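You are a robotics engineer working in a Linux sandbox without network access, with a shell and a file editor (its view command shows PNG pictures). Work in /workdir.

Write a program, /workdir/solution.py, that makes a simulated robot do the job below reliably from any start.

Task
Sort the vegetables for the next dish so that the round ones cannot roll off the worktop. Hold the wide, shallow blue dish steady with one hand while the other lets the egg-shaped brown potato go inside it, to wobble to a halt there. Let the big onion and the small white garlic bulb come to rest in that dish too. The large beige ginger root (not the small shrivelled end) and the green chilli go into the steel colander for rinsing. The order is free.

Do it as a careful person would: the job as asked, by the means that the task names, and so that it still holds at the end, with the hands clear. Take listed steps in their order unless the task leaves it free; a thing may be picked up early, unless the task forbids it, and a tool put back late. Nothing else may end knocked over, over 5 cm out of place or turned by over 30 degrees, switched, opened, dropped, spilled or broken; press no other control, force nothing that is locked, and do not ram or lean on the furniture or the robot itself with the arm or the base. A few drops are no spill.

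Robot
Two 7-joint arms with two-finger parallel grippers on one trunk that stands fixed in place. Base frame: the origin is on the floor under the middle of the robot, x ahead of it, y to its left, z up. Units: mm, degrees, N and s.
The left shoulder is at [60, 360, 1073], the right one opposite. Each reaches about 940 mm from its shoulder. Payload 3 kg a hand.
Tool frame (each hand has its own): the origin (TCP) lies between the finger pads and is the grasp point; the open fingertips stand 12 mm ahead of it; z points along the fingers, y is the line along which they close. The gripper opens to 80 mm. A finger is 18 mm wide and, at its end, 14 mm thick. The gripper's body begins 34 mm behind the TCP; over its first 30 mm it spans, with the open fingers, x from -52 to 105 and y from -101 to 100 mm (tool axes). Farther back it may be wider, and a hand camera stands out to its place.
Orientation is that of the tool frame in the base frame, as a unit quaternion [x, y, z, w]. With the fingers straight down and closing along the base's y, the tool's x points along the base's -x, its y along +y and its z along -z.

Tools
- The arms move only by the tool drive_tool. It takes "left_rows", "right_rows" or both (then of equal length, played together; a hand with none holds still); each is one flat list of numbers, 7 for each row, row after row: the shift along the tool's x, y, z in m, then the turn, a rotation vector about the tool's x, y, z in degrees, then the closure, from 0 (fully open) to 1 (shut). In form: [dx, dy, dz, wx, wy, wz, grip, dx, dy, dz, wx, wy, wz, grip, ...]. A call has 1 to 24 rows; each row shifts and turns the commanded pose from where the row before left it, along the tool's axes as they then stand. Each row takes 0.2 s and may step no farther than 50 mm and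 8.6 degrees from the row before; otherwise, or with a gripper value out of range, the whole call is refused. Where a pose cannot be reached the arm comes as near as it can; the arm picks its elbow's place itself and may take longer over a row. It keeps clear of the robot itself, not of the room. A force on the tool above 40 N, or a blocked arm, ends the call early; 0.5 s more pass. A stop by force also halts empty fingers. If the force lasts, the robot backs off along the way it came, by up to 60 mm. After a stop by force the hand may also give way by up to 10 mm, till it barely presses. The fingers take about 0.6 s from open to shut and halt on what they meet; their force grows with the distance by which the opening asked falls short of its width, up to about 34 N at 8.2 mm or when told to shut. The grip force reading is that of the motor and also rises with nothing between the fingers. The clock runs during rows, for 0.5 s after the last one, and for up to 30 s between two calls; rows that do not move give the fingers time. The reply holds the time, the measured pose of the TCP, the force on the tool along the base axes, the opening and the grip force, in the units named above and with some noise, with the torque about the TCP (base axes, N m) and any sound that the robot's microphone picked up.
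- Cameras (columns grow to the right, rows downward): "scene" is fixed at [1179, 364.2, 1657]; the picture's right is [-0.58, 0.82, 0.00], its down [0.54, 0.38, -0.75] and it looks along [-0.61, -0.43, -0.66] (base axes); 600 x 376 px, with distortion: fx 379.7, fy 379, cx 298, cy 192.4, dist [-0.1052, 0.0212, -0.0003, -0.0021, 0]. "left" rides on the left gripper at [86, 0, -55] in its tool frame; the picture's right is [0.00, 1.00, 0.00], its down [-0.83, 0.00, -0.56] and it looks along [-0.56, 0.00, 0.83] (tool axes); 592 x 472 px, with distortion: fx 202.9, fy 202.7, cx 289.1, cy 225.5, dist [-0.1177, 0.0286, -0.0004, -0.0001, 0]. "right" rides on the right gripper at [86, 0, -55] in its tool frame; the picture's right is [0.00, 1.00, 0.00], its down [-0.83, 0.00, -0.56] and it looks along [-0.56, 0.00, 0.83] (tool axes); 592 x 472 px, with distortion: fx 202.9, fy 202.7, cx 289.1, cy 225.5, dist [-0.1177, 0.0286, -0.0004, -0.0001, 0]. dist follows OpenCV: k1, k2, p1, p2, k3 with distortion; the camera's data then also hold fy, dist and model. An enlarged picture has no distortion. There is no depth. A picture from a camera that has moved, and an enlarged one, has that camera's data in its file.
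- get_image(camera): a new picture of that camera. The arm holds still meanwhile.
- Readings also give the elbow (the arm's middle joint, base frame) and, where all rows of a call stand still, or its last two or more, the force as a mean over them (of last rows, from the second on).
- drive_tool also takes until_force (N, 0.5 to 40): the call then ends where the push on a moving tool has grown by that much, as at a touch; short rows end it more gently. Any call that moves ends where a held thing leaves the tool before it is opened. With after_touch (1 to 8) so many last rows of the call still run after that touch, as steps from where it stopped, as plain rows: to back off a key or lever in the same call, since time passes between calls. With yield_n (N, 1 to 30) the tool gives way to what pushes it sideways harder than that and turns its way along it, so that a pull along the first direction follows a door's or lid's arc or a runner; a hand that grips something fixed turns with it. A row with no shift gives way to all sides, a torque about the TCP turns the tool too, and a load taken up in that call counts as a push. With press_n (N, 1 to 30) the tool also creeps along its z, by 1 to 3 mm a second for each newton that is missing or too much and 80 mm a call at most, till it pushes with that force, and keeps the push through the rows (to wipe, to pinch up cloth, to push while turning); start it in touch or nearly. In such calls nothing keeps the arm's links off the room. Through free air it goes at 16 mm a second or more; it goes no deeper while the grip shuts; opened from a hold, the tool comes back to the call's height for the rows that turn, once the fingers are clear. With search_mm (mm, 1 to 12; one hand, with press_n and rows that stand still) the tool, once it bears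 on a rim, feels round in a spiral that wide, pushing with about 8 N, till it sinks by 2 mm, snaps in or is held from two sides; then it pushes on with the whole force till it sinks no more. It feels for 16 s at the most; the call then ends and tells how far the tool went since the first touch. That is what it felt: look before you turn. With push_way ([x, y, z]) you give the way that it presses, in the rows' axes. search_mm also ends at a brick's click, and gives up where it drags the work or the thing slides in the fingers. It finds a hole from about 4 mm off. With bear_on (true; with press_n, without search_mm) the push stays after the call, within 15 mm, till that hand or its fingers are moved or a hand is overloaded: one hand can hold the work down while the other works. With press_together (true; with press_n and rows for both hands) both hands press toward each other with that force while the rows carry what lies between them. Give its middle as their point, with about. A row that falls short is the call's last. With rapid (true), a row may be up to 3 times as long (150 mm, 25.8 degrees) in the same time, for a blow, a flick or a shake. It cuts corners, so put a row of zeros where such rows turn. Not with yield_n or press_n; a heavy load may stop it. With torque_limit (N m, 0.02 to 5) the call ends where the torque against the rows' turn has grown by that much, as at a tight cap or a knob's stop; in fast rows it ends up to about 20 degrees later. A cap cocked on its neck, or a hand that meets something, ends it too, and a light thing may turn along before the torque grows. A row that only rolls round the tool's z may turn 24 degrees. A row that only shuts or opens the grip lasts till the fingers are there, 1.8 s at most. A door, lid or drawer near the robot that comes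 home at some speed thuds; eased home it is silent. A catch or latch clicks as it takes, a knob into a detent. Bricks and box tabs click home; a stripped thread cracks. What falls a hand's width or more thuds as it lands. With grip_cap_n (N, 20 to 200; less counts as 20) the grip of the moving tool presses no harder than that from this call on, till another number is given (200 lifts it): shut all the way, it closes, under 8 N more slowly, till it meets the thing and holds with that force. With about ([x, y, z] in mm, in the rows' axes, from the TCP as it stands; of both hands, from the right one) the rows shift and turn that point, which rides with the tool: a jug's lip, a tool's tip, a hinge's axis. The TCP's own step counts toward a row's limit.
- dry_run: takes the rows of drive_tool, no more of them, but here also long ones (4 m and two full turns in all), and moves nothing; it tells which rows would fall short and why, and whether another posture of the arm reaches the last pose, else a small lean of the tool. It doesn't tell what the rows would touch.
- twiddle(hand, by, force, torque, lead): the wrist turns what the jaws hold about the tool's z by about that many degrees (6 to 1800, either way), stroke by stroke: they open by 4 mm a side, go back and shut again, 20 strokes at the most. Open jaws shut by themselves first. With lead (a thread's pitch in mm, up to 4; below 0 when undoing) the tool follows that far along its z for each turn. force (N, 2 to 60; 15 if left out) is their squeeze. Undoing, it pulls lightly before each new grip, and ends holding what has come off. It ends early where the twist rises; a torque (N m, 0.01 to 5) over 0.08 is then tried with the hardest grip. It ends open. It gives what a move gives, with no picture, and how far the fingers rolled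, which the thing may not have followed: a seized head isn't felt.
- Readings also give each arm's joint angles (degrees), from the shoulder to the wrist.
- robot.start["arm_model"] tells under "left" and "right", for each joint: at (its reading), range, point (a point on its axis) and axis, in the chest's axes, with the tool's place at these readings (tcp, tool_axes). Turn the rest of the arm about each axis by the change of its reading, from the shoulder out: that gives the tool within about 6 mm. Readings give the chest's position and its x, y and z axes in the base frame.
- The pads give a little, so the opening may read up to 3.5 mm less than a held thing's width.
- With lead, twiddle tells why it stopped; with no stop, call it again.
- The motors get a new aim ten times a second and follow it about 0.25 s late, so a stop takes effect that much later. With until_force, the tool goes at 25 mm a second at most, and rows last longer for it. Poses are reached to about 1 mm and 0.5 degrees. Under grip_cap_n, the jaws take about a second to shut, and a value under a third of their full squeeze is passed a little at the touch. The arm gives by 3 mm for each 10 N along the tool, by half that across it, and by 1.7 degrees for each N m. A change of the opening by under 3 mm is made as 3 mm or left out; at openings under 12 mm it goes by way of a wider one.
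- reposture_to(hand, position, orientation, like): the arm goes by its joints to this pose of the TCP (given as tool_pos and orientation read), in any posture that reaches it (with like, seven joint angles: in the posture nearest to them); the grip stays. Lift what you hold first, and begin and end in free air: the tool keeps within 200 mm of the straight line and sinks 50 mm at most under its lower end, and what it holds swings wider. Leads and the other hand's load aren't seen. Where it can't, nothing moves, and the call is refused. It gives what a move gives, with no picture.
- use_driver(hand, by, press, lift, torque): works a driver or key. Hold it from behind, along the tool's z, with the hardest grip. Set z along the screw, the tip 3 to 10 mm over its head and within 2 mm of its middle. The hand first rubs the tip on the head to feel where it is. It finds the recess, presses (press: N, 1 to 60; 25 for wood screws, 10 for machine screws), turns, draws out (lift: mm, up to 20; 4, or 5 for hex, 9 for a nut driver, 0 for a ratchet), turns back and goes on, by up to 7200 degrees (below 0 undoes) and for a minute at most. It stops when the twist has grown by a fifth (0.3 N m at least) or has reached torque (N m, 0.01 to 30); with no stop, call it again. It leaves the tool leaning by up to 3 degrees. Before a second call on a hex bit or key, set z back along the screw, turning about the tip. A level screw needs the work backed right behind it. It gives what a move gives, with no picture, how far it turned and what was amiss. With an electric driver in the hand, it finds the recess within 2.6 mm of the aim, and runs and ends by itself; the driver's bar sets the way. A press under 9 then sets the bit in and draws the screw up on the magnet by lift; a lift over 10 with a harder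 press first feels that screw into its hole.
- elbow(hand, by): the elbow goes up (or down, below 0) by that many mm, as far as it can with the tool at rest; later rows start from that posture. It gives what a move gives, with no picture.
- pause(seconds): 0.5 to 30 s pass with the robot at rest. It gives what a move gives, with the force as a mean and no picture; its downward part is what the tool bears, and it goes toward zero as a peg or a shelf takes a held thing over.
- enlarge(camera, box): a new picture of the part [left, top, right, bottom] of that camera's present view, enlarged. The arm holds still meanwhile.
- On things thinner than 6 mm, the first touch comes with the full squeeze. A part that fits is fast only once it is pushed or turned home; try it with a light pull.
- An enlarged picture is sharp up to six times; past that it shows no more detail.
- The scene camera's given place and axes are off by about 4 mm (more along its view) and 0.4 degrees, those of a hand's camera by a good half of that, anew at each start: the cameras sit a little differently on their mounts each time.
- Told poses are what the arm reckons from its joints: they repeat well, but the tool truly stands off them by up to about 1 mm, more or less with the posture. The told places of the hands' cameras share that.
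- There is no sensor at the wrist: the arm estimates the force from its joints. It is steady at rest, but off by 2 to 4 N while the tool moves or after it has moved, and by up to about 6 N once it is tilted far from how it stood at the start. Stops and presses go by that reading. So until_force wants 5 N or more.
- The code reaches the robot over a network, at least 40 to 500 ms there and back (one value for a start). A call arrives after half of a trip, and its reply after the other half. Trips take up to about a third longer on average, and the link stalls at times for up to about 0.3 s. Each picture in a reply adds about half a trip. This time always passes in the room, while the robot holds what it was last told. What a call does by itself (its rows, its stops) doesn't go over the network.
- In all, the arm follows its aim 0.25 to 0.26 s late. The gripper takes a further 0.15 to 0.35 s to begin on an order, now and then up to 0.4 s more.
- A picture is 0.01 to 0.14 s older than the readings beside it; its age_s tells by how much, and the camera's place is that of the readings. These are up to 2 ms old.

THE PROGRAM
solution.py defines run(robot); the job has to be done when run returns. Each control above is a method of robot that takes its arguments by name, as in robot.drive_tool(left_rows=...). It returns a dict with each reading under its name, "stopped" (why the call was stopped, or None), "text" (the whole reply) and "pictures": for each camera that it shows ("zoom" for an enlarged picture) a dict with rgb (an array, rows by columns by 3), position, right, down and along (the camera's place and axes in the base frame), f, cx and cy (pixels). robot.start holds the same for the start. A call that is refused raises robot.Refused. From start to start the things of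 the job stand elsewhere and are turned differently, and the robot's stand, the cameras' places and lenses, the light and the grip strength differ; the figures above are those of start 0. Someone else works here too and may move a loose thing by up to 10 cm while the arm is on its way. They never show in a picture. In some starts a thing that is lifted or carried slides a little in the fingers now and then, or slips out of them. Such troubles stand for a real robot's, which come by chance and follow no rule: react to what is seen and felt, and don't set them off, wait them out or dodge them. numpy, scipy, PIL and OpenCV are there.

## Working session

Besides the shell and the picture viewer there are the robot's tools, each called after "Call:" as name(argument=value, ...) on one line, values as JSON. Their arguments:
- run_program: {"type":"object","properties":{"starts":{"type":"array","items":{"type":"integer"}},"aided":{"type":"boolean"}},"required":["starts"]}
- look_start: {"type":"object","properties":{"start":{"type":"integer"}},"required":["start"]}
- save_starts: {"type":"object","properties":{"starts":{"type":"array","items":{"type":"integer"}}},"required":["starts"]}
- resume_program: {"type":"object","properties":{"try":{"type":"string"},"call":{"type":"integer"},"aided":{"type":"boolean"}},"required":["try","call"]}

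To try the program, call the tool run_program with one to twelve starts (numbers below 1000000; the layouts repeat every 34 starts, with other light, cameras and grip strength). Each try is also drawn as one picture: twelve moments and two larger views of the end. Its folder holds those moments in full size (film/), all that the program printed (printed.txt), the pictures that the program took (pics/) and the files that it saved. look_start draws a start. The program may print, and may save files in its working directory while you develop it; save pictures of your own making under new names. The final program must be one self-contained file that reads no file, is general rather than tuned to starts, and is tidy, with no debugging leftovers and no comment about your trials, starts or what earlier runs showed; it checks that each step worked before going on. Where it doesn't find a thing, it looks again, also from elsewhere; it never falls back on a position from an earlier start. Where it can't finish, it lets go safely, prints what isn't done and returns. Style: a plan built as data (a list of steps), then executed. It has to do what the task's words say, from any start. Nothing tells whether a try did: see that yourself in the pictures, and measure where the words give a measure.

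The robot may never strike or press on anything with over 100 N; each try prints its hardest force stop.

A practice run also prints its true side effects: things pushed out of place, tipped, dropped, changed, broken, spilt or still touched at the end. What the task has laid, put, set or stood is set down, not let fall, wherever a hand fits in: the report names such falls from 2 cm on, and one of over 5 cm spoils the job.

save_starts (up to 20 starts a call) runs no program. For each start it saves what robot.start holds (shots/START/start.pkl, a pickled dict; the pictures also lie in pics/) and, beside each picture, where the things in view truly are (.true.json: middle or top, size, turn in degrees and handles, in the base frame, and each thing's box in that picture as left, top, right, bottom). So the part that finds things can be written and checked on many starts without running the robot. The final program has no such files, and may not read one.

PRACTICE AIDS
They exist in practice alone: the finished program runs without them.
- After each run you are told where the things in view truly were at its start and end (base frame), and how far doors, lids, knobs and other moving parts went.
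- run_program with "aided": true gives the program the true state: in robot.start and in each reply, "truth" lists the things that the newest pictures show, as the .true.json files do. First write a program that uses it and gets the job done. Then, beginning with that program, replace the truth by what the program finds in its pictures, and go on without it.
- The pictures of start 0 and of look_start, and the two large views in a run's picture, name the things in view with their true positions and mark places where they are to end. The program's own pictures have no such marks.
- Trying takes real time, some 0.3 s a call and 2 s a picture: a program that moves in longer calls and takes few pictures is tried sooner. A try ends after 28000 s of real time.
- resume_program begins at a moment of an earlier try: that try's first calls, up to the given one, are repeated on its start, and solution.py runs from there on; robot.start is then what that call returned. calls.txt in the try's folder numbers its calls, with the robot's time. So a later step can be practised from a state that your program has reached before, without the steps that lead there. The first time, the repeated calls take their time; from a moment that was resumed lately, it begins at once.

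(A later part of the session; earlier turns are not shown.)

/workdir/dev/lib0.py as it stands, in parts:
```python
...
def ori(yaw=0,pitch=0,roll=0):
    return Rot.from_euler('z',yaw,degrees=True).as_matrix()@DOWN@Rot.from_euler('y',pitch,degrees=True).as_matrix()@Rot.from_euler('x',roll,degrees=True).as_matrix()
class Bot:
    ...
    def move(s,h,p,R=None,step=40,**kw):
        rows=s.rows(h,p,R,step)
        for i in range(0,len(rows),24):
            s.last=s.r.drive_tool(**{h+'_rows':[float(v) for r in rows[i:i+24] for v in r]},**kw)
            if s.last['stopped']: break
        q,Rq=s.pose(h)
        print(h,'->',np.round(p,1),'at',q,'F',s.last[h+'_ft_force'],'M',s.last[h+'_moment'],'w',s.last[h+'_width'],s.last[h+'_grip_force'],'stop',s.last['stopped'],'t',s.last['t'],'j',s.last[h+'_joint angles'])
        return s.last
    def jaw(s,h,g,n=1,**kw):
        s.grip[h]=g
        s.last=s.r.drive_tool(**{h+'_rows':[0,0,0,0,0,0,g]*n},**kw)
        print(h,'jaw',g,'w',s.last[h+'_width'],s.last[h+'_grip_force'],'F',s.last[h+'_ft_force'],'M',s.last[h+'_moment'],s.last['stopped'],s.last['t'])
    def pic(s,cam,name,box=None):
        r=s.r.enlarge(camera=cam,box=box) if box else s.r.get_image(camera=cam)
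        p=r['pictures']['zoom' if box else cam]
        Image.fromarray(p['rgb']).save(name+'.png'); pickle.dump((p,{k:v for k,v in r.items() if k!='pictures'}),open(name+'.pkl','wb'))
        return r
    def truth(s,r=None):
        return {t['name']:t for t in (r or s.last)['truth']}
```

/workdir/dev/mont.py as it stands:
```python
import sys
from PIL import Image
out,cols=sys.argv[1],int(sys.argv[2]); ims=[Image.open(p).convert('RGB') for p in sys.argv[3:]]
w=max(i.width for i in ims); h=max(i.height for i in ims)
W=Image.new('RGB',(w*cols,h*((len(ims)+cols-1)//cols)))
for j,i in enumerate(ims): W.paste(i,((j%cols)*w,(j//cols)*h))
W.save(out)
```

View /workdir/view/a.png

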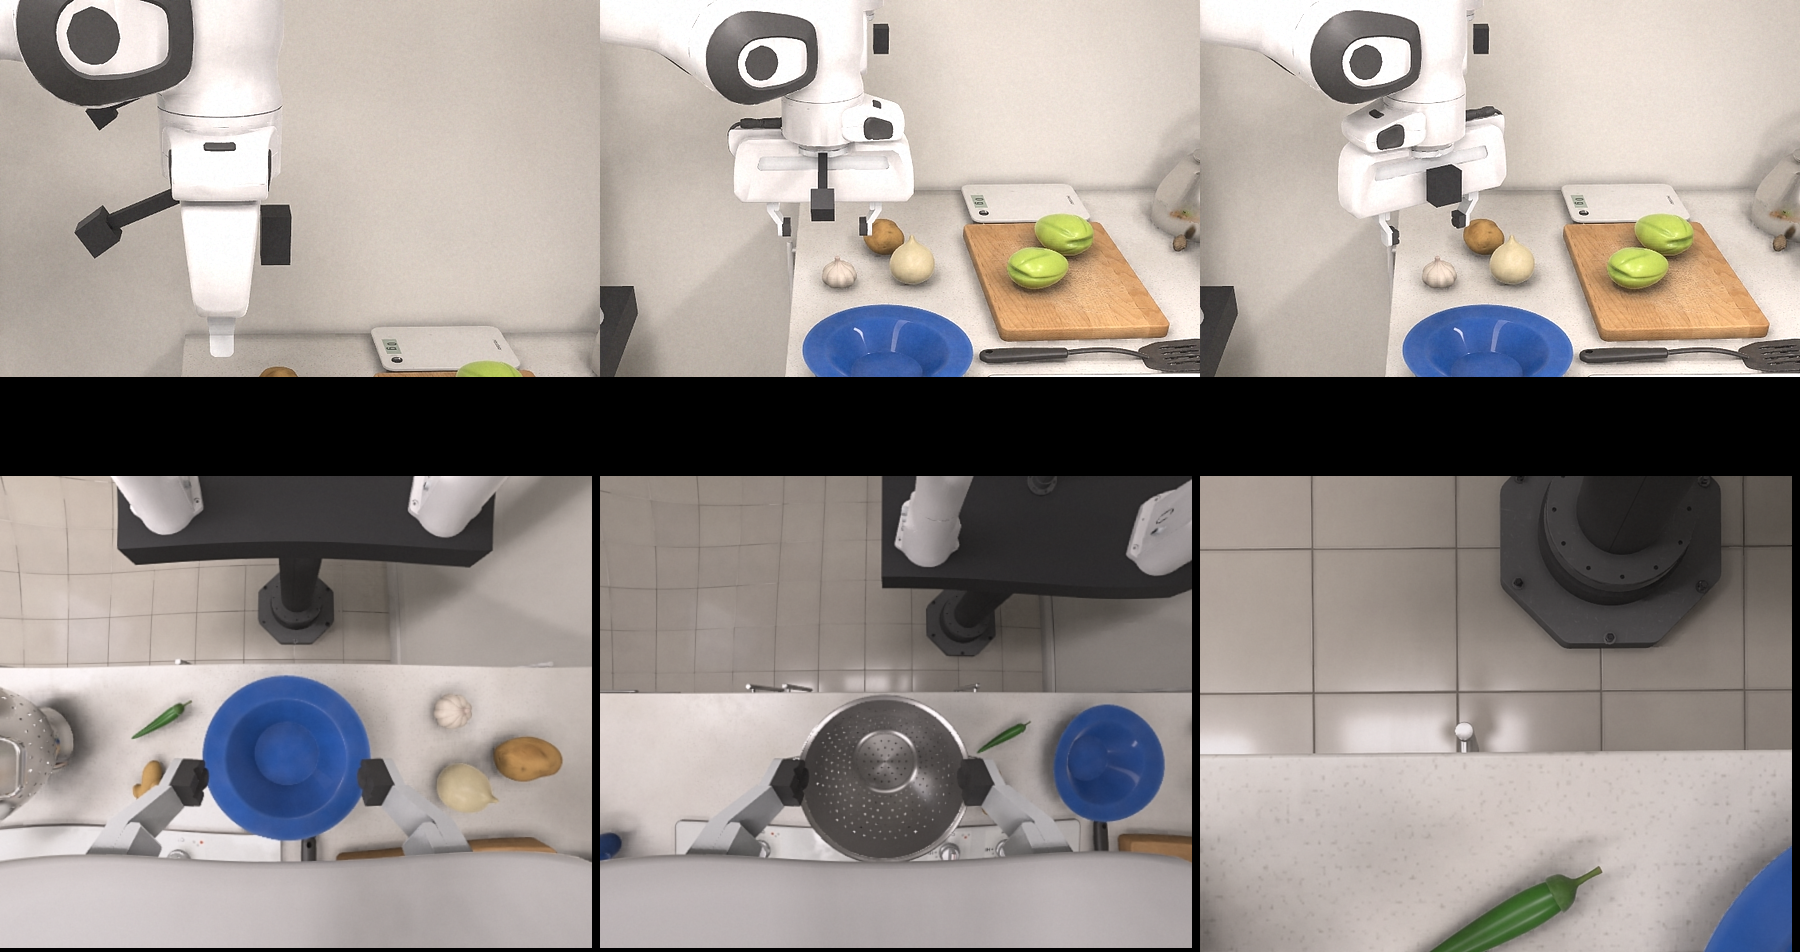

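```bash
cd /workdir; cat > dev/e2.py <<'EOF'
def project(p,X):
    d=np.array(X,float)-p['position']; x=d@p['right']/(d@p['along']); y=d@p['down']/(d@p['along'])
    k=p['dist']; r2=x*x+y*y; g=1+k[0]*r2+k[1]*r2*r2
    return np.array([p['f']*x*g+p['cx'],p['fy']*y*g+p['cy']])
def zoom(b,h,name,X,rad):
    p=b.r.get_image(camera=h)['pictures'][h]
    c=project(p,X); s=p['f']*rad/np.linalg.norm(np.array(X)-p['position'])
    b.pic(h,name,[int(c[0]-s),int(c[1]-s*.8),int(c[0]+s),int(c[1]+s*.8)])
def run(robot):
    b=Bot(robot); T=b.truth()
    b.move('right',[440,-300,1100],ori(0,-45))
    b.move('right',[440,-480,1000],ori(0,-45))
    zoom(b,'right','s_col',T['colander']['centre'],170)
    b.move('right',[440,-50,985],ori(0,-45))
    zoom(b,'right','s_dish',T['serving dish']['centre'],140)
    b.move('right',[470,-250,985],ori(0,-45))
    zoom(b,'right','s_gin',[650,-250,910],110)
    b.move('right',[600,-250,1150],ori(0,0))
    b.move('right',[720,-250,1100],ori(0,25))
    zoom(b,'right','t_gin',T['ginger root']['centre'],70)
    b.move('right',[650,-50,1100],ori(0,25))
    zoom(b,'right','t_dish',T['serving dish']['centre'],160)
    b.move('right',[650,-300,1200],ori(0,25))
    b.move('right',[650,-480,1200],ori(0,25))
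    zoom(b,'right','t_col',T['colander']['centre'],210)
    b.move('left',[440,300,1100],ori(0,-45))
    b.move('left',[440,280,985],ori(0,-45))
    zoom(b,'left','s_oni',T['onion']['centre'],70)
    zoom(b,'left','s_gar',T['garlic bulb']['centre'],50)
    zoom(b,'left','s_pot',T['potato']['centre'],70)
EOF
cat dev/lib0.py dev/e2.py > solution.py
```

```text
(no output)
```

Call:
run_program(starts=[16], aided=true)

```text
start 16: the program ran to its end; ended at 21 s after 29 calls; force stops 0; side effects: pressed on wallx- with the arm or base; picture: runs/003_start16/film.png
truly, at the start (base frame, mm): potato middle [558.0, 331.0, 926.0], turned -89.0 degrees; serving dish middle [640.0, -50.0, 922.0], turned -90.0 degrees; onion middle [664.0, 385.0, 939.0], turned -145.0 degrees; garlic bulb middle [661.0, 239.0, 926.0], turned 93.0 degrees; ginger root middle [701.0, -242.0, 914.0], turned 103.0 degrees; colander middle [630.0, -480.0, 962.0], turned -90.0 degrees; chilli middle [618.0, -240.0, 911.0], turned -103.0 degrees; left burner knob middle [827.0, -230.0, 917.0], turned to 0.0 degrees (shut 0.0, open 170.0); middle burner knob middle [827.0, -350.0, 917.0], turned to 0.0 degrees (shut 0.0, open 170.0)
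truly, at the end (base frame, mm): potato middle [558.0, 331.0, 926.0], turned -89.0 degrees; serving dish middle [640.0, -50.0, 922.0], turned -90.0 degrees; onion middle [664.0, 385.0, 939.0], turned -145.0 degrees; garlic bulb middle [661.0, 239.0, 926.0], turned 93.0 degrees; ginger root middle [701.0, -242.0, 914.0], turned 103.0 degrees; colander middle [630.0, -480.0, 962.0], turned -90.0 degrees; chilli middle [618.0, -240.0, 911.0], turned -103.0 degrees; middle burner knob middle [827.0, -350.0, 917.0], turned to 0.0 degrees (shut 0.0, open 170.0); left burner knob middle [827.0, -230.0, 917.0], turned to 0.0 degrees (shut 0.0, open 170.0)
truly, parts that move: left burner knob turns from 0 (shut) to 170 (open) degrees: 0 at the start, 0 to 0 on the way, 0 at the end; middle burner knob turns from 0 (shut) to 170 (open) degrees: 0 at the start, 0 to 0 on the way, 0 at the end
right -> [ 440 -300 1100] at [ 440.1 -299.2 1100.1] F [-1.2, 0.3, 3.7] M [0.04, 0.29, 0.04] w 80.0 0.1 stop None t 2.1 j [5.9, -48.6, 0.5, 173.7, -23.2, 10.6, 27.3]
right -> [ 440 -480 1000] at [ 438.7 -481.8  999. ] F [-1.5, 1.1, 2.4] M [0.04, 0.2, -0.05] w 80.0 0.0 stop None t 4.0 j [-4.5, -18.9, -38.6, 169.2, -67.3, -20.2, 26.6]
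right -> [440 -50 985] at [ 439.7 -395.4  997.1] F [-1.1, -0.1, 2.3] M [0.17, -0.03, -0.09] w 80.0 0.0 stop None t 5.7 j [-46.9, -23.9, 20.6, 174.1, -60.9, -29.4, 43.0]
right -> [ 470 -250  985] at [ 440.  -395.5  997.1] F [-1.4, -0.1, 1.7] M [0.16, -0.1, -0.11] w 80.0 0.0 stop None t 6.8 j [-46.8, -23.8, 20.5, 174.0, -60.8, -29.3, 42.9]
right -> [ 600 -250 1150] at [ 480.8 -359.  1034.6] F [-2.2, -0.4, 0.6] M [-0.04, -0.19, 0.05] w 80.0 0.0 stop None t 8.8 j [-68.3, -24.9, 49.7, 142.9, -121.5, -32.8, 119.0]
right -> [ 720 -250 1100] at [ 481.7 -359.4 1034.6] F [-2.1, -0.9, 2.0] M [-0.01, -0.09, 0.12] w 80.0 0.0 stop None t 9.6 j [-68.5, -24.8, 49.9, 142.7, -121.6, -32.7, 119.1]
right -> [ 650  -50 1100] at [ 482.9 -357.3 1033.6] F [-2.0, -1.1, 1.9] M [0.11, -0.17, -0.08] w 80.0 0.0 stop None t 10.7 j [-68.7, -24.7, 50.5, 142.6, -121.5, -32.4, 119.4]
right -> [ 650 -300 1200] at [ 484.2 -356.8 1033.7] F [-1.9, -1.1, 1.9] M [0.11, -0.2, -0.07] w 80.0 0.0 stop None t 11.7 j [-68.6, -24.3, 50.5, 142.4, -121.6, -32.4, 119.0]
right -> [ 650 -480 1200] at [ 484.6 -358.4 1033. ] F [-0.9, -0.5, 1.5] M [0.04, 0.12, -0.09] w 80.0 0.0 stop None t 12.5 j [-68.8, -23.9, 50.5, 142.3, -121.7, -32.2, 118.8]
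left -> [ 440  300 1100] at [ 440.   299.6 1099.7] F [0.9, -0.2, -1.5] M [0.05, 0.1, -0.04] w 80.0 0.1 stop None t 14.9 j [5.6, -48.6, 1.0, 173.7, -22.2, 10.8, 27.1]
left -> [440 280 985] at [ 439.9  305.1 1093.1] F [-0.4, 1.6, 0.3] M [-0.26, -0.13, -0.17] w 80.0 0.0 stop stopped in row 1 (left hand): the arm was blocked (forearm on something outside); the commanded pose is now the measured one t 20.1 j [23.7, -49.4, -23.0, 169.7, -62.9, 21.4, 54.7]
```

```bash
cd /workdir; d=runs/003_start16; python3 dev/mont.py view/a.png 3 $d/s_col.png $d/s_dish.png $d/t_gin.png $d/s_oni.png $d/s_gar.png $d/s_pot.png
```

```text
(no output)
```

View /workdir/view/a.png

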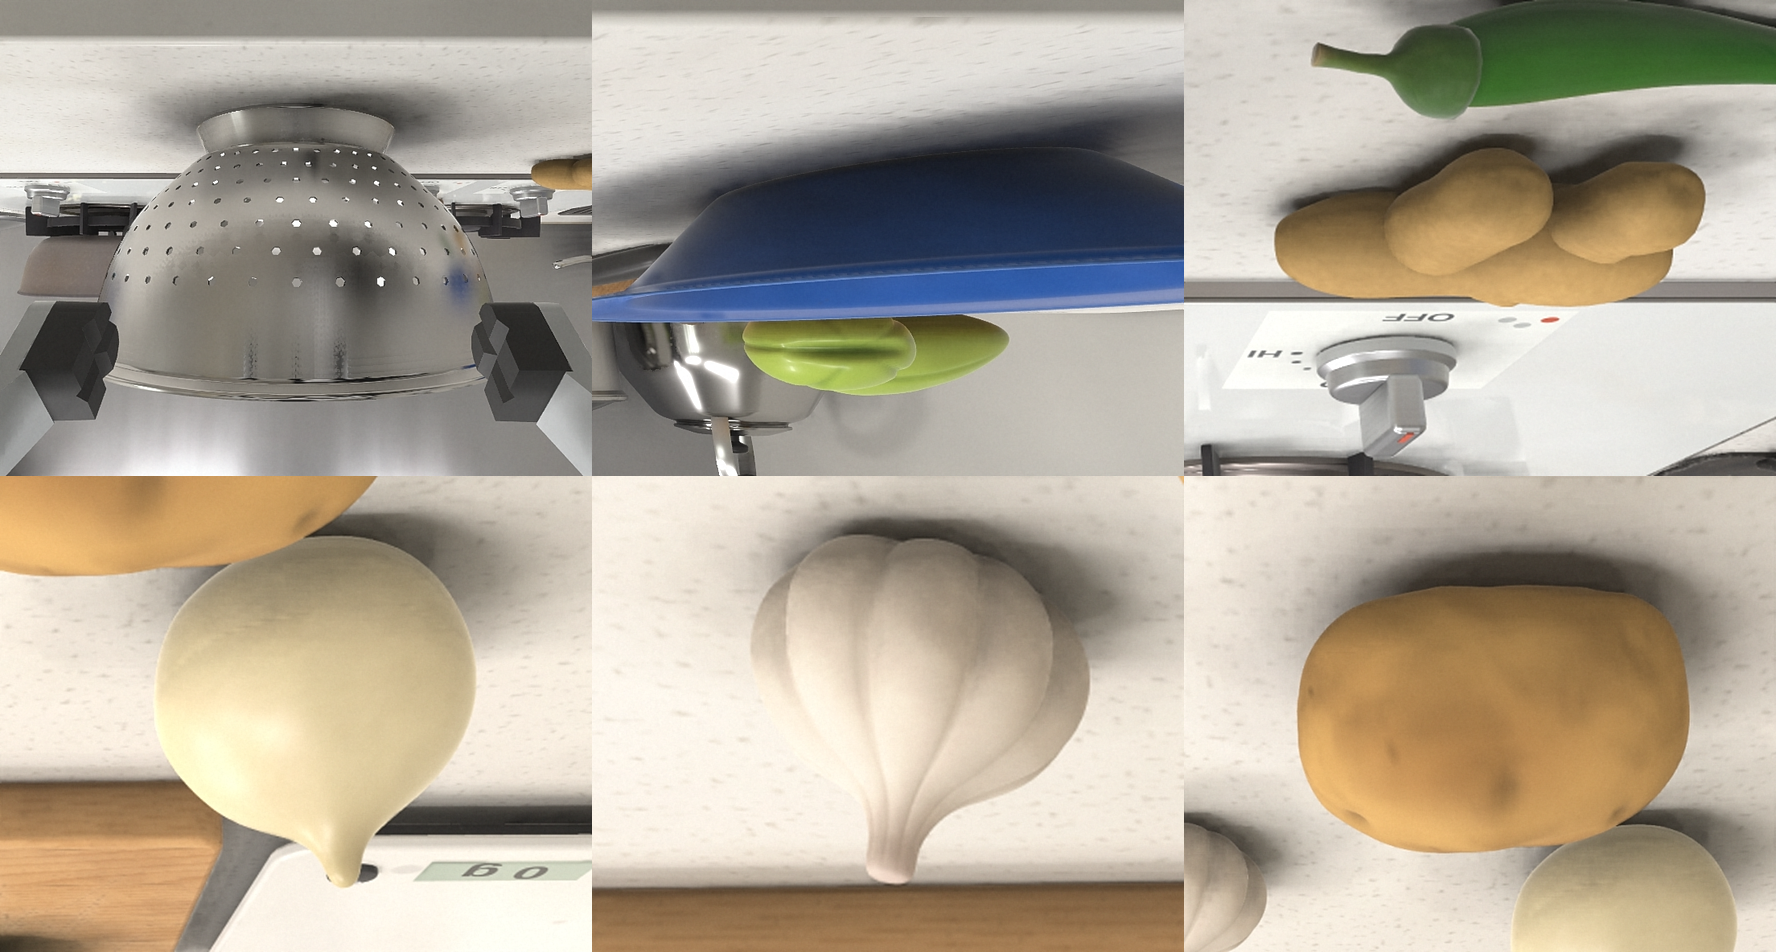

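```bash
cd /workdir; cat > dev/geo.py <<'EOF'
import numpy as np, pickle, cv2
def load(p): return pickle.load(open(p,'rb'))[0]
def project(p,X):
    d=np.array(X,float)-p['position']; z=d@p['along']; x=d@p['right']/z; y=d@p['down']/z
    k=p.get('dist',np.zeros(5)); r2=x*x+y*y; g=1+k[0]*r2+k[1]*r2*r2
    xd=x*g+2*k[2]*x*y+k[3]*(r2+2*x*x); yd=y*g+k[2]*(r2+2*y*y)+2*k[3]*x*y
    return np.stack([p['f']*xd+p['cx'],p.get('fy',p['f'])*yd+p['cy']],-1)
def ray(p,uv):
    uv=np.array(uv,float).reshape(-1,1,2)
    K=np.array([[p['f'],0,p['cx']],[0,p.get('fy',p['f']),p['cy']],[0,0,1]])
    n=cv2.undistortPointsIter(uv,K,np.array(p.get('dist',np.zeros(5))),None,None,(3,60,1e-9)).reshape(-1,2)
    d=n[:,:1]*p['right']+n[:,1:]*p['down']+p['along']; return d/np.linalg.norm(d,axis=1)[:,None]
def onz(p,uv,z):
    d=ray(p,uv); return p['position']+d*((z-p['position'][2])/d[:,2])[:,None]
def env(p,uvs,c,zs):
    return np.array([min(np.linalg.norm(onz(p,uvs,z)[:,:2]-c,axis=1)) for z in zs])
def nearest(p,uv,c):
    d=ray(p,uv)[0]; t=((np.array(c)-p['position'][:2])@d[:2])/(d[:2]@d[:2]); q=p['position']+t*d
    return round(np.linalg.norm(q[:2]-c),1),round(q[2],1)
EOF
python3 - <<'EOF'
import sys; sys.path.insert(0,'/workdir/dev')
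from geo import *
d='/workdir/runs/003_start16/'
p=load(d+'s_col.pkl'); print(p['position'])
for uv in [(196,127),(204,152),(180,170),(160,190),(140,215),(125,242),(112,272),(102,300),(394,128),(388,152),(412,170),(433,190),(452,215),(468,242),(482,272),(492,300)]: print('col',uv,nearest(p,uv,[630,-480]))
p=load(d+'s_oni.pkl'); print(p['position'])
for uv in [(343,886-476),(155,700-476),(475,680-476),(300,840-476),(380,830-476),(200,800-476),(440,770-476)]: print('oni',uv,nearest(p,uv,[664,385]))
p=load(d+'s_gar.pkl')
for uv in [(890-592,875-476),(751-592,650-476),(1090-592,680-476),(862-592,810-476),(935-592,825-476)]: print('gar',uv,nearest(p,uv,[661,239]))
p=load(d+'s_dish.pkl'); print(p['position'])
for uv in [(720-592,197),(680-592,240),(640-592,285),(595-592,299),(1100-592,155),(1180-592,195)]: print('dish',uv,nearest(p,uv,[640,-50]))
p=load('/workdir/runs/002_start14/dish_top.pkl'); print(p['position'])
for uv,z in [((287,676-476),945),((287,840-476),945),((203,757-476),945),((287,699-476),941),((287,814-476),941),((227,757-476),941),((287,723-476),906),((287,785-476),906),((255,754-476),906)]: print(uv,onz(p,uv,z)-[640,-50,0])
p=load('/workdir/runs/002_start14/col_top.pkl'); print(p['position'])
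for uv,z in [((285,696-476),1023),((285,862-476),1023),((285,730-476),920),((285,792-476),920),((253,761-476),920),((317,761-476),920)]: print(uv,onz(p,uv,z)-[630,-480,0])
# room
import json
for i in (0,1,2,3,7,8,10):
    s=pickle.load(open(f'/workdir/shots/{i}/start.pkl','rb')); p=s['pictures']['left']
    uv={0:(491,149),1:(1080-592,139),2:(1700-1184,126),3:(442,478-380),7:(1065-592,963-760),8:(1685-1184,866-760),10:(1060-592,1293-1140)}[i]
    print(i,'corner',onz(p,uv,900))
EOF
```

```text
[ 341.3 -481.2  976.4]
col (196, 127) (np.float64(62.4), np.float64(898.3))
col (204, 152) (np.float64(57.0), np.float64(913.5))
col (180, 170) (np.float64(70.7), np.float64(925.8))
col (160, 190) (np.float64(81.5), np.float64(938.6))
col (140, 215) (np.float64(91.5), np.float64(953.6))
col (125, 242) (np.float64(98.4), np.float64(968.6))
col (112, 272) (np.float64(103.9), np.float64(984.4))
col (102, 300) (np.float64(107.8), np.float64(998.4))
col (394, 128) (np.float64(61.8), np.float64(899.0))
col (388, 152) (np.float64(57.7), np.float64(913.7))
col (412, 170) (np.float64(71.3), np.float64(926.0))
col (433, 190) (np.float64(82.5), np.float64(938.8))
col (452, 215) (np.float64(91.9), np.float64(953.6))
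col (468, 242) (np.float64(99.2), np.float64(968.6))
col (482, 272) (np.float64(105.1), np.float64(984.3))
col (492, 300) (np.float64(108.9), np.float64(998.3))
[ 340.7  304.7 1072. ]
oni (343, 410) (np.float64(9.1), np.float64(979.2))
oni (155, 224) (np.float64(32.0), np.float64(931.0))
oni (475, 204) (np.float64(40.8), np.float64(934.6))
oni (300, 364) (np.float64(0.1), np.float64(967.5))
oni (380, 354) (np.float64(18.0), np.float64(966.9))
oni (200, 324) (np.float64(22.3), np.float64(956.3))
oni (440, 294) (np.float64(31.9), np.float64(954.5))
gar (298, 399) (np.float64(0.6), np.float64(953.2))
gar (159, 174) (np.float64(24.6), np.float64(916.0))
gar (498, 204) (np.float64(32.1), np.float64(916.6))
gar (270, 334) (np.float64(5.6), np.float64(942.1))
gar (343, 349) (np.float64(6.5), np.float64(943.8))
[ 341.3 -395.9  974.5]
dish (128, 197) (np.float64(46.6), np.float64(898.3))
dish (88, 240) (np.float64(61.6), np.float64(915.4))
dish (48, 285) (np.float64(77.3), np.float64(934.0))
dish (3, 299) (np.float64(93.6), np.float64(939.4))
dish (508, 155) (np.float64(49.1), np.float64(900.6))
dish (588, 195) (np.float64(61.6), np.float64(917.1))
[ 558.2  -50.4 1213.1]
(287, 200) [[-113.6259542    -3.75286543  945.        ]]
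(287, 364) [[114.91465748  -3.82259569 945.        ]]
(203, 281) [[  -3.89035808 -118.552879    945.        ]]
(287, 223) [[-83.19563876  -3.78878526 941.        ]]
(287, 338) [[ 77.5819731   -3.83620965 941.        ]]
(227, 281) [[ -3.56027307 -86.13942602 941.        ]]
(287, 247) [[-46.9389606   -4.21749573 906.        ]]
(287, 309) [[ 49.95979369  -4.24364    906.        ]]
(255, 278) [[  1.08607621 -53.33502745 906.        ]]
[ 519.9 -478.1 1291.7]
(285, 220) [[-117.92702144   -3.31833682 1023.        ]]
(285, 386) [[ 118.12206016   -3.60860092 1023.        ]]
(285, 254) [[-58.46090689  -5.3084217  920.        ]]
(285, 316) [[ 59.03102287  -5.41376045 920.        ]]
(253, 285) [[-2.16968489e-01 -6.47798045e+01  9.20000000e+02]]
(317, 285) [[-3.98336230e-01  5.39848629e+01  9.20000000e+02]]
0 corner [[500.59199873 583.44601761 900.        ]]
1 corner [[544.38826244 549.48128588 900.        ]]
2 corner [[552.82575404 643.15373744 900.        ]]
3 corner [[501.72313582 594.98961221 900.        ]]
7 corner [[591.61146027 578.05233911 900.        ]]
8 corner [[549.47069389 641.17247543 900.        ]]
10 corner [[496.54321893 541.44220258 900.        ]]
```

```bash
cd /workdir; python3 dev/mont.py view/a.png 3 shots/{5,11,9,16,8,19}/pics/000_scene.png; python3 -c "
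import pickle
for i in (5,11,9,16,8,19,12,13,2,10): print(i,pickle.load(open(f'/workdir/shots/{i}/start.pkl','rb'))['pictures']['scene']['position'])"
```

```text
5 [ 991.6 -775.3 2259. ]
11 [ 745.7 -957.3 1818. ]
9 [1378.1  133.6 1759.9]
16 [1232.1  233.1 1769.7]
8 [1063.8  346.8 1935.7]
19 [1194.9  469.6 2131.8]
12 [1166.9  219.1 1858.7]
13 [1203.1  335.4 1888.4]
2 [ 689.8 -815.5 1801.2]
10 [ 735.  -906.9 1775.6]
```

View /workdir/view/a.png

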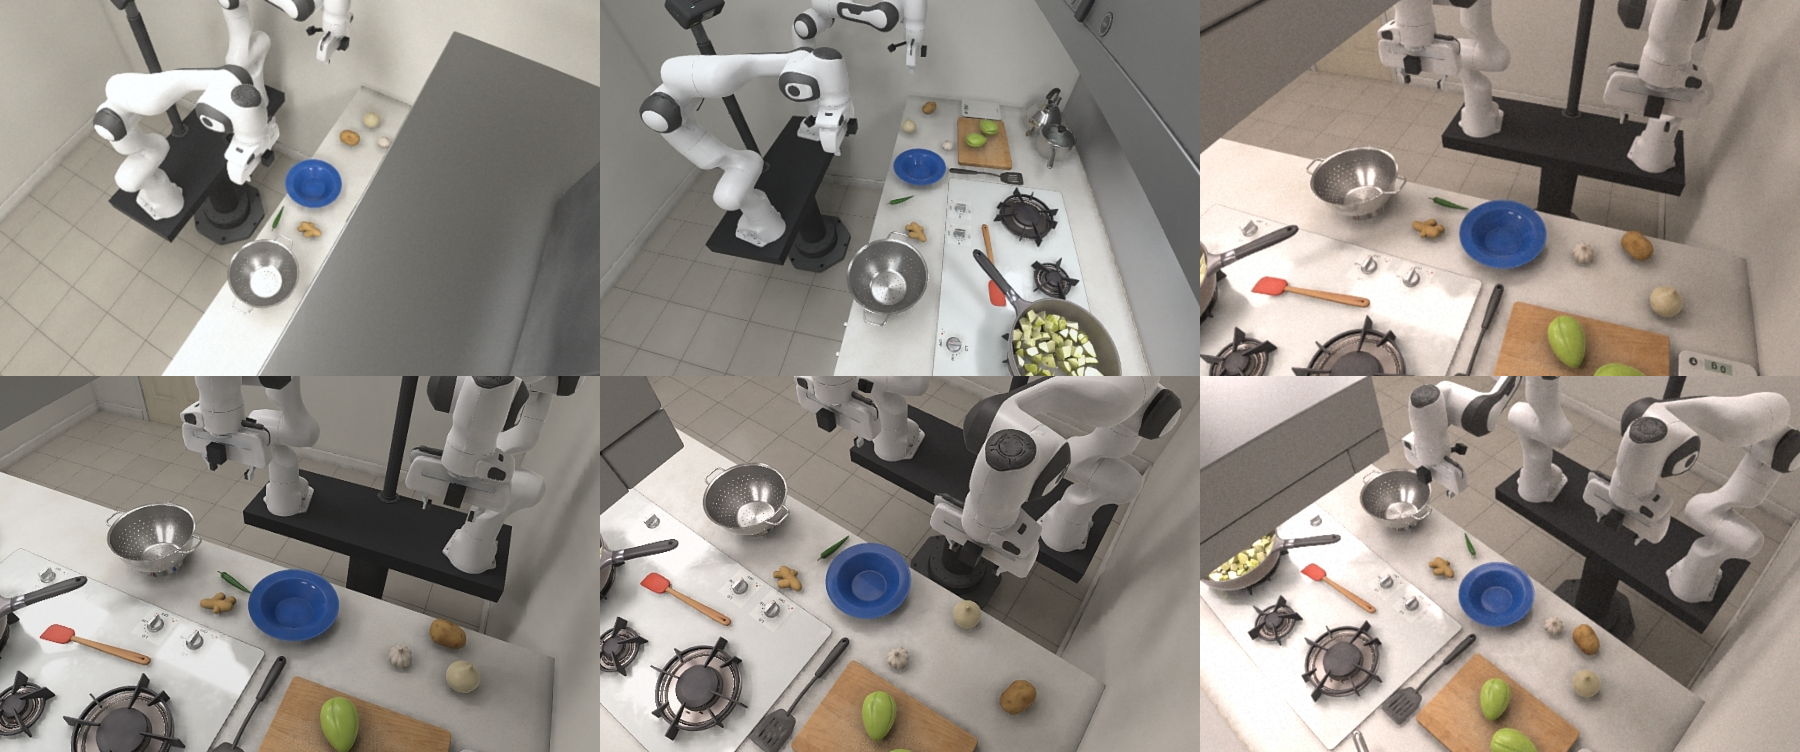

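```bash
cd /workdir; python3 - <<'EOF'
import sys; sys.path.insert(0,'/workdir/dev')
from geo import *
def cam(i): return pickle.load(open(f'/workdir/shots/{i}/start.pkl','rb'))['pictures']['scene']
def tri(obs):
    A=np.zeros((3,3)); b=np.zeros(3)
    for i,uv,off in obs:
        p=cam(i); d=ray(p,uv)[0]; M=np.eye(3)-np.outer(d,d); A+=M; b+=M@(p['position']-np.array(off+(0,)))
    return np.linalg.solve(A,b)
print(tri([(8,(83,70),(50,50)),(19,(189,76),(0,0))]))
print(tri([(8,(61,30),(50,50)),(19,(183,57),(0,0))]))
from scipy.spatial.transform import Rotation as Rot
s=pickle.load(open('/workdir/shots/16/start.pkl','rb'))
def fk(m,q):
    R=np.eye(3); t=np.zeros(3); pts=[]
    for a,p,d in zip(m['axis'],m['point'],np.radians(np.array(q)-m['at'])):
        pts.append(R@p+t)
        Ri=Rot.from_rotvec(np.array(a)/np.linalg.norm(a)*d).as_matrix(); t=t+R@(p-Ri@p); R=R@Ri
    return R@m['tcp']+t+[0,0,1073],R@np.array(m['tool_axes']).T,np.array(pts)+[0,0,1073]
np.set_printoptions(precision=2,suppress=True)
print(fk(s['arm_model']['left'],[23.7, -49.4, -23.0, 169.7, -62.9, 21.4, 54.7]))
print(fk(s['arm_model']['right'],[-46.9, -23.9, 20.6, 174.1, -60.9, -29.4, 43.0])[0])
print(fk(s['arm_model']['right'],[0]*7))
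print(fk(s['arm_model']['left'],[0]*7))
EOF
```

```text
[ 898.7649862   -12.75594552 1677.49324536]
[ 898.82252228  -15.04755194 1715.75850538]
(array([ 439.78,  305.14, 1092.92]), array([[-0.71, -0.02,  0.7 ],
       [-0.  ,  1.  ,  0.02],
       [-0.7 ,  0.01, -0.71]]), array([[  60.  ,  360.  , 1073.  ],
       [  60.  ,  360.  , 1073.  ],
       [-159.72,  456.51, 1278.61],
       [-101.47,  466.17, 1336.25],
       [ 256.72,  372.8 , 1204.77],
       [ 256.72,  372.8 , 1204.77],
       [ 369.37,  303.26, 1163.9 ]]))
[ 439.73 -395.49  997.18]
(array([ -28.07, -359.96, 1979.9 ]), array([[ 1., -0.,  0.],
       [ 0.,  1.,  0.],
       [-0., -0.,  1.]]), array([[  60.  , -360.  , 1073.  ],
       [  60.  , -360.  , 1073.  ],
       [  59.96, -360.  , 1388.98],
       [ 142.53, -359.99, 1388.95],
       [  60.01, -360.  , 1772.89],
       [  60.01, -360.  , 1772.89],
       [ -27.97, -360.01, 1879.9 ]]))
(array([ -28.11,  360.03, 1980.05]), array([[ 1., -0., -0.],
       [ 0.,  1.,  0.],
       [ 0., -0.,  1.]]), array([[  60.  ,  360.  , 1073.  ],
       [  60.  ,  360.  , 1073.  ],
       [  59.94,  360.03, 1389.02],
       [ 142.46,  360.05, 1388.98],
       [  59.87,  360.  , 1773.03],
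       [  59.87,  360.  , 1773.03],
       [ -28.11,  360.02, 1880.05]]))
```

```bash
cd /workdir; python3 - <<'EOF'
import sys; sys.path.insert(0,'/workdir/dev')
from geo import *
from scipy.spatial.transform import Rotation as Rot
import itertools
def box(x,y,z,x2=None,y2=None):
    x2=x2 or x; y2=y2 or y
    c=[[ (x,x2)[k][i],(y,y2)[k][j],z[k]] for i in (0,1) for j in (0,1) for k in (0,1)]
    return [(c[a],c[b]) for a in range(8) for b in range(a) if bin(a^b).count('1')==1]
E=box((-20,20),(-101,101),(-34,-100),(-31,31))+box((-52,-30),(-18,18),(-60,-105))+box((-9,9),(40,54),(12,-34),(-11,11),(45,66))+box((-9,9),(-54,-40),(12,-34),(-11,11),(-66,-45))+box((76,112),(-13,13),(-49,-85))+box((-45,45),(-92,45),(-100,-160))
ims=[]
for n,bx in (('hand_side',(60,60,360,377)),('hand_front',(110,70,340,260)),('hand_back',(110,70,340,260))):
    p,r=pickle.load(open(f'runs/002_start14/{n}.pkl','rb'))
    if 'right_tool_pos' not in r: print(r.keys())
    R=Rot.from_quat(r['right_orientation']).as_matrix(); t=np.array(r['right_tool_pos'])
    k=600/(bx[2]-bx[0]); im=cv2.resize(p['rgb'][bx[1]:bx[3],bx[0]:bx[2]],None,fx=k,fy=k,interpolation=cv2.INTER_CUBIC)[...,::-1].copy()
    for a,b in E:
        u=(project(p,np.array([a,b])@R.T+t)-bx[:2]+.5)*k
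        cv2.line(im,tuple(u[0].astype(int)),tuple(u[1].astype(int)),(0,0,255),1)
    ims.append(cv2.copyMakeBorder(im,0,640-im.shape[0],0,0,0))
cv2.imwrite('view/a.png',np.hstack(ims))
EOF
```

```text
dict_keys(['stopped', 'text', '2.64 times; it has an f, cx and cy of its own', 'truth'])Traceback (most recent call last):
  File "<stdin>", line 14, in <module>
KeyError: 'right_orientation'
```

View /workdir/view/a.png

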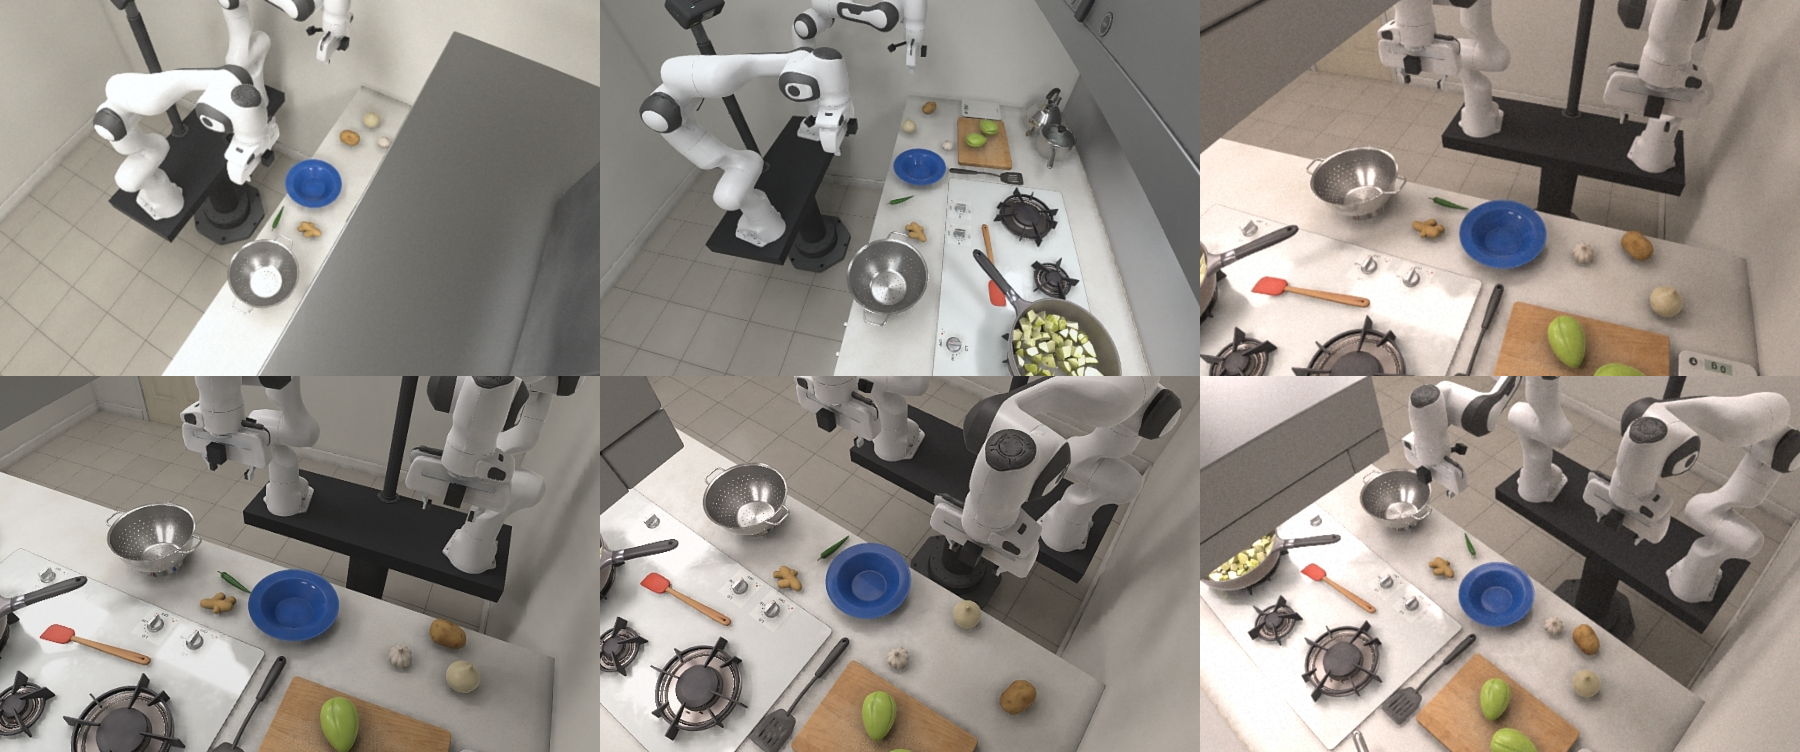

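```bash
cd /workdir; python3 - <<'EOF'
import sys; sys.path.insert(0,'/workdir/dev')
from geo import *
from lib0 import ori
def box(x,y,z,x2=None,y2=None):
    x2=x2 or x; y2=y2 or y
    c=[[ (x,x2)[k][i],(y,y2)[k][j],z[k]] for i in (0,1) for j in (0,1) for k in (0,1)]
    return [(c[a],c[b]) for a in range(8) for b in range(a) if bin(a^b).count('1')==1]
E=box((-20,20),(-101,101),(-34,-100),(-31,31))+box((-52,-30),(-18,18),(-60,-105))+box((-9,9),(40,54),(12,-34),(-11,11),(45,66))+box((-9,9),(-54,-40),(12,-34),(-11,11),(-66,-45))+box((76,112),(-13,13),(-49,-85))+box((-45,45),(-92,45),(-100,-160))
ims=[]
print(pickle.load(open(f'runs/002_start14/l_top.pkl','rb'))[1].keys())
for n,bx,t,R in (('hand_side',(60,60,360,377),[569.7,-264.4,1277.4],ori(0)),('hand_front',(110,70,340,260),[559.5,-102.1,1151.3],ori(90)),('hand_back',(110,70,340,260),[560.4,-100.4,1149.8],ori(-60))):
    p,r=pickle.load(open(f'runs/002_start14/{n}.pkl','rb'))
    k=480/(bx[2]-bx[0]); im=cv2.resize(p['rgb'][bx[1]:bx[3],bx[0]:bx[2]],None,fx=k,fy=k,interpolation=cv2.INTER_CUBIC)[...,::-1].copy()
    for a,b in E:
        u=(project(p,np.array([a,b])@R.T+t)-bx[:2]+.5)*k
        cv2.line(im,tuple(u[0].astype(int)),tuple(u[1].astype(int)),(0,0,255),1)
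    ims.append(cv2.copyMakeBorder(im,0,510-im.shape[0],0,0,0))
cv2.imwrite('view/a.png',np.hstack(ims))
EOF
```

```text
dict_keys(['stopped', 'text', 'taken', 'truth'])
```

View /workdir/view/a.png

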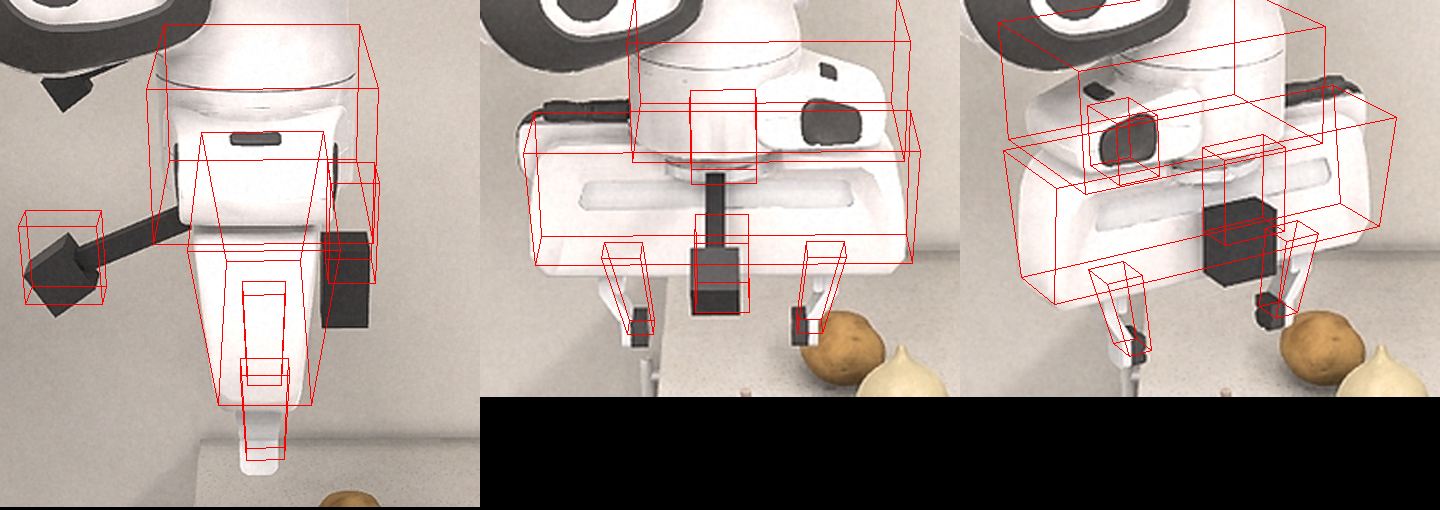

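```bash
cd /workdir; cat > dev/e3.py <<'EOF'
def run(robot):
    b=Bot(robot); T=b.truth()
    c=np.array(T['serving dish']['centre'][:2]+[0.])
    def show(n,box=None):
        r=b.pic('scene',n,box or [200,130,340,270]); t=b.truth(r).get('serving dish'); print('   dish',t and (t['centre'],t['tilt'],t['yaw'],t['foot_top_z']))
    b.move('left',[560,330,1200],ori(0))
    al=np.radians(-135); u=np.array([np.cos(al),np.sin(al),0])
    b.move('right',c+u*97+[0,0,1100],ori(-45))
    for k,(phi,r,z) in enumerate([(0,96,946),(15,97,945),(25,98,944),(35,110,944)]):
        R=ori(-45,0,-phi); P=c+u*r+[0,0,z]
        b.jaw('right',1-(60 if phi<30 else 40)/80)
        b.move('right',P+[0,0,50],R)
        b.move('right',P,R,until_force=8)
        b.move('right',P,R)
        b.jaw('right',1,grip_cap_n=20)
        b.jaw('right',1,n=4)
        show(f'hold{k}'); b.pic('right',f'holdh{k}')
        if phi==25:
            for rr in (60,30,0):
                for pit in (0,15):
                    Rl=ori(45,pit); Q=c-u*rr+[0,0,940]
                    b.move('left',Q+[0,0,100]-u*40,Rl)
                    rows=b.rows('left',Q,Rl,10)
                    print(rr,pit,robot.dry_run(left_rows=[float(v) for r in rows for v in r])['text'][:400])
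            b.move('left',[560,330,1200],ori(0))
        b.jaw('right',1-(60 if phi<30 else 40)/80)
        b.move('right',P+[0,0,50],R)
        show(f'after{k}')
    b.jaw('right',1)
    b.move('right',[600,-250,1100],ori(0))
    c=np.array(T['colander']['centre'][:2]+[0.])
    for yaw in (0,90):
        b.move('right',c+[0,0,1060],ori(yaw))
        b.move('right',c+[0,0,985],ori(yaw))
        b.move('right',c+[0,0,925],ori(yaw),step=3,until_force=5)
        r=b.pic('scene',f'col{yaw}',[110,70,250,200]); t=b.truth(r).get('colander'); print(t)
        b.move('right',c+[0,0,1060],ori(yaw))
EOF
cat dev/lib0.py dev/e3.py > solution.py
```

```text
(no output)
```

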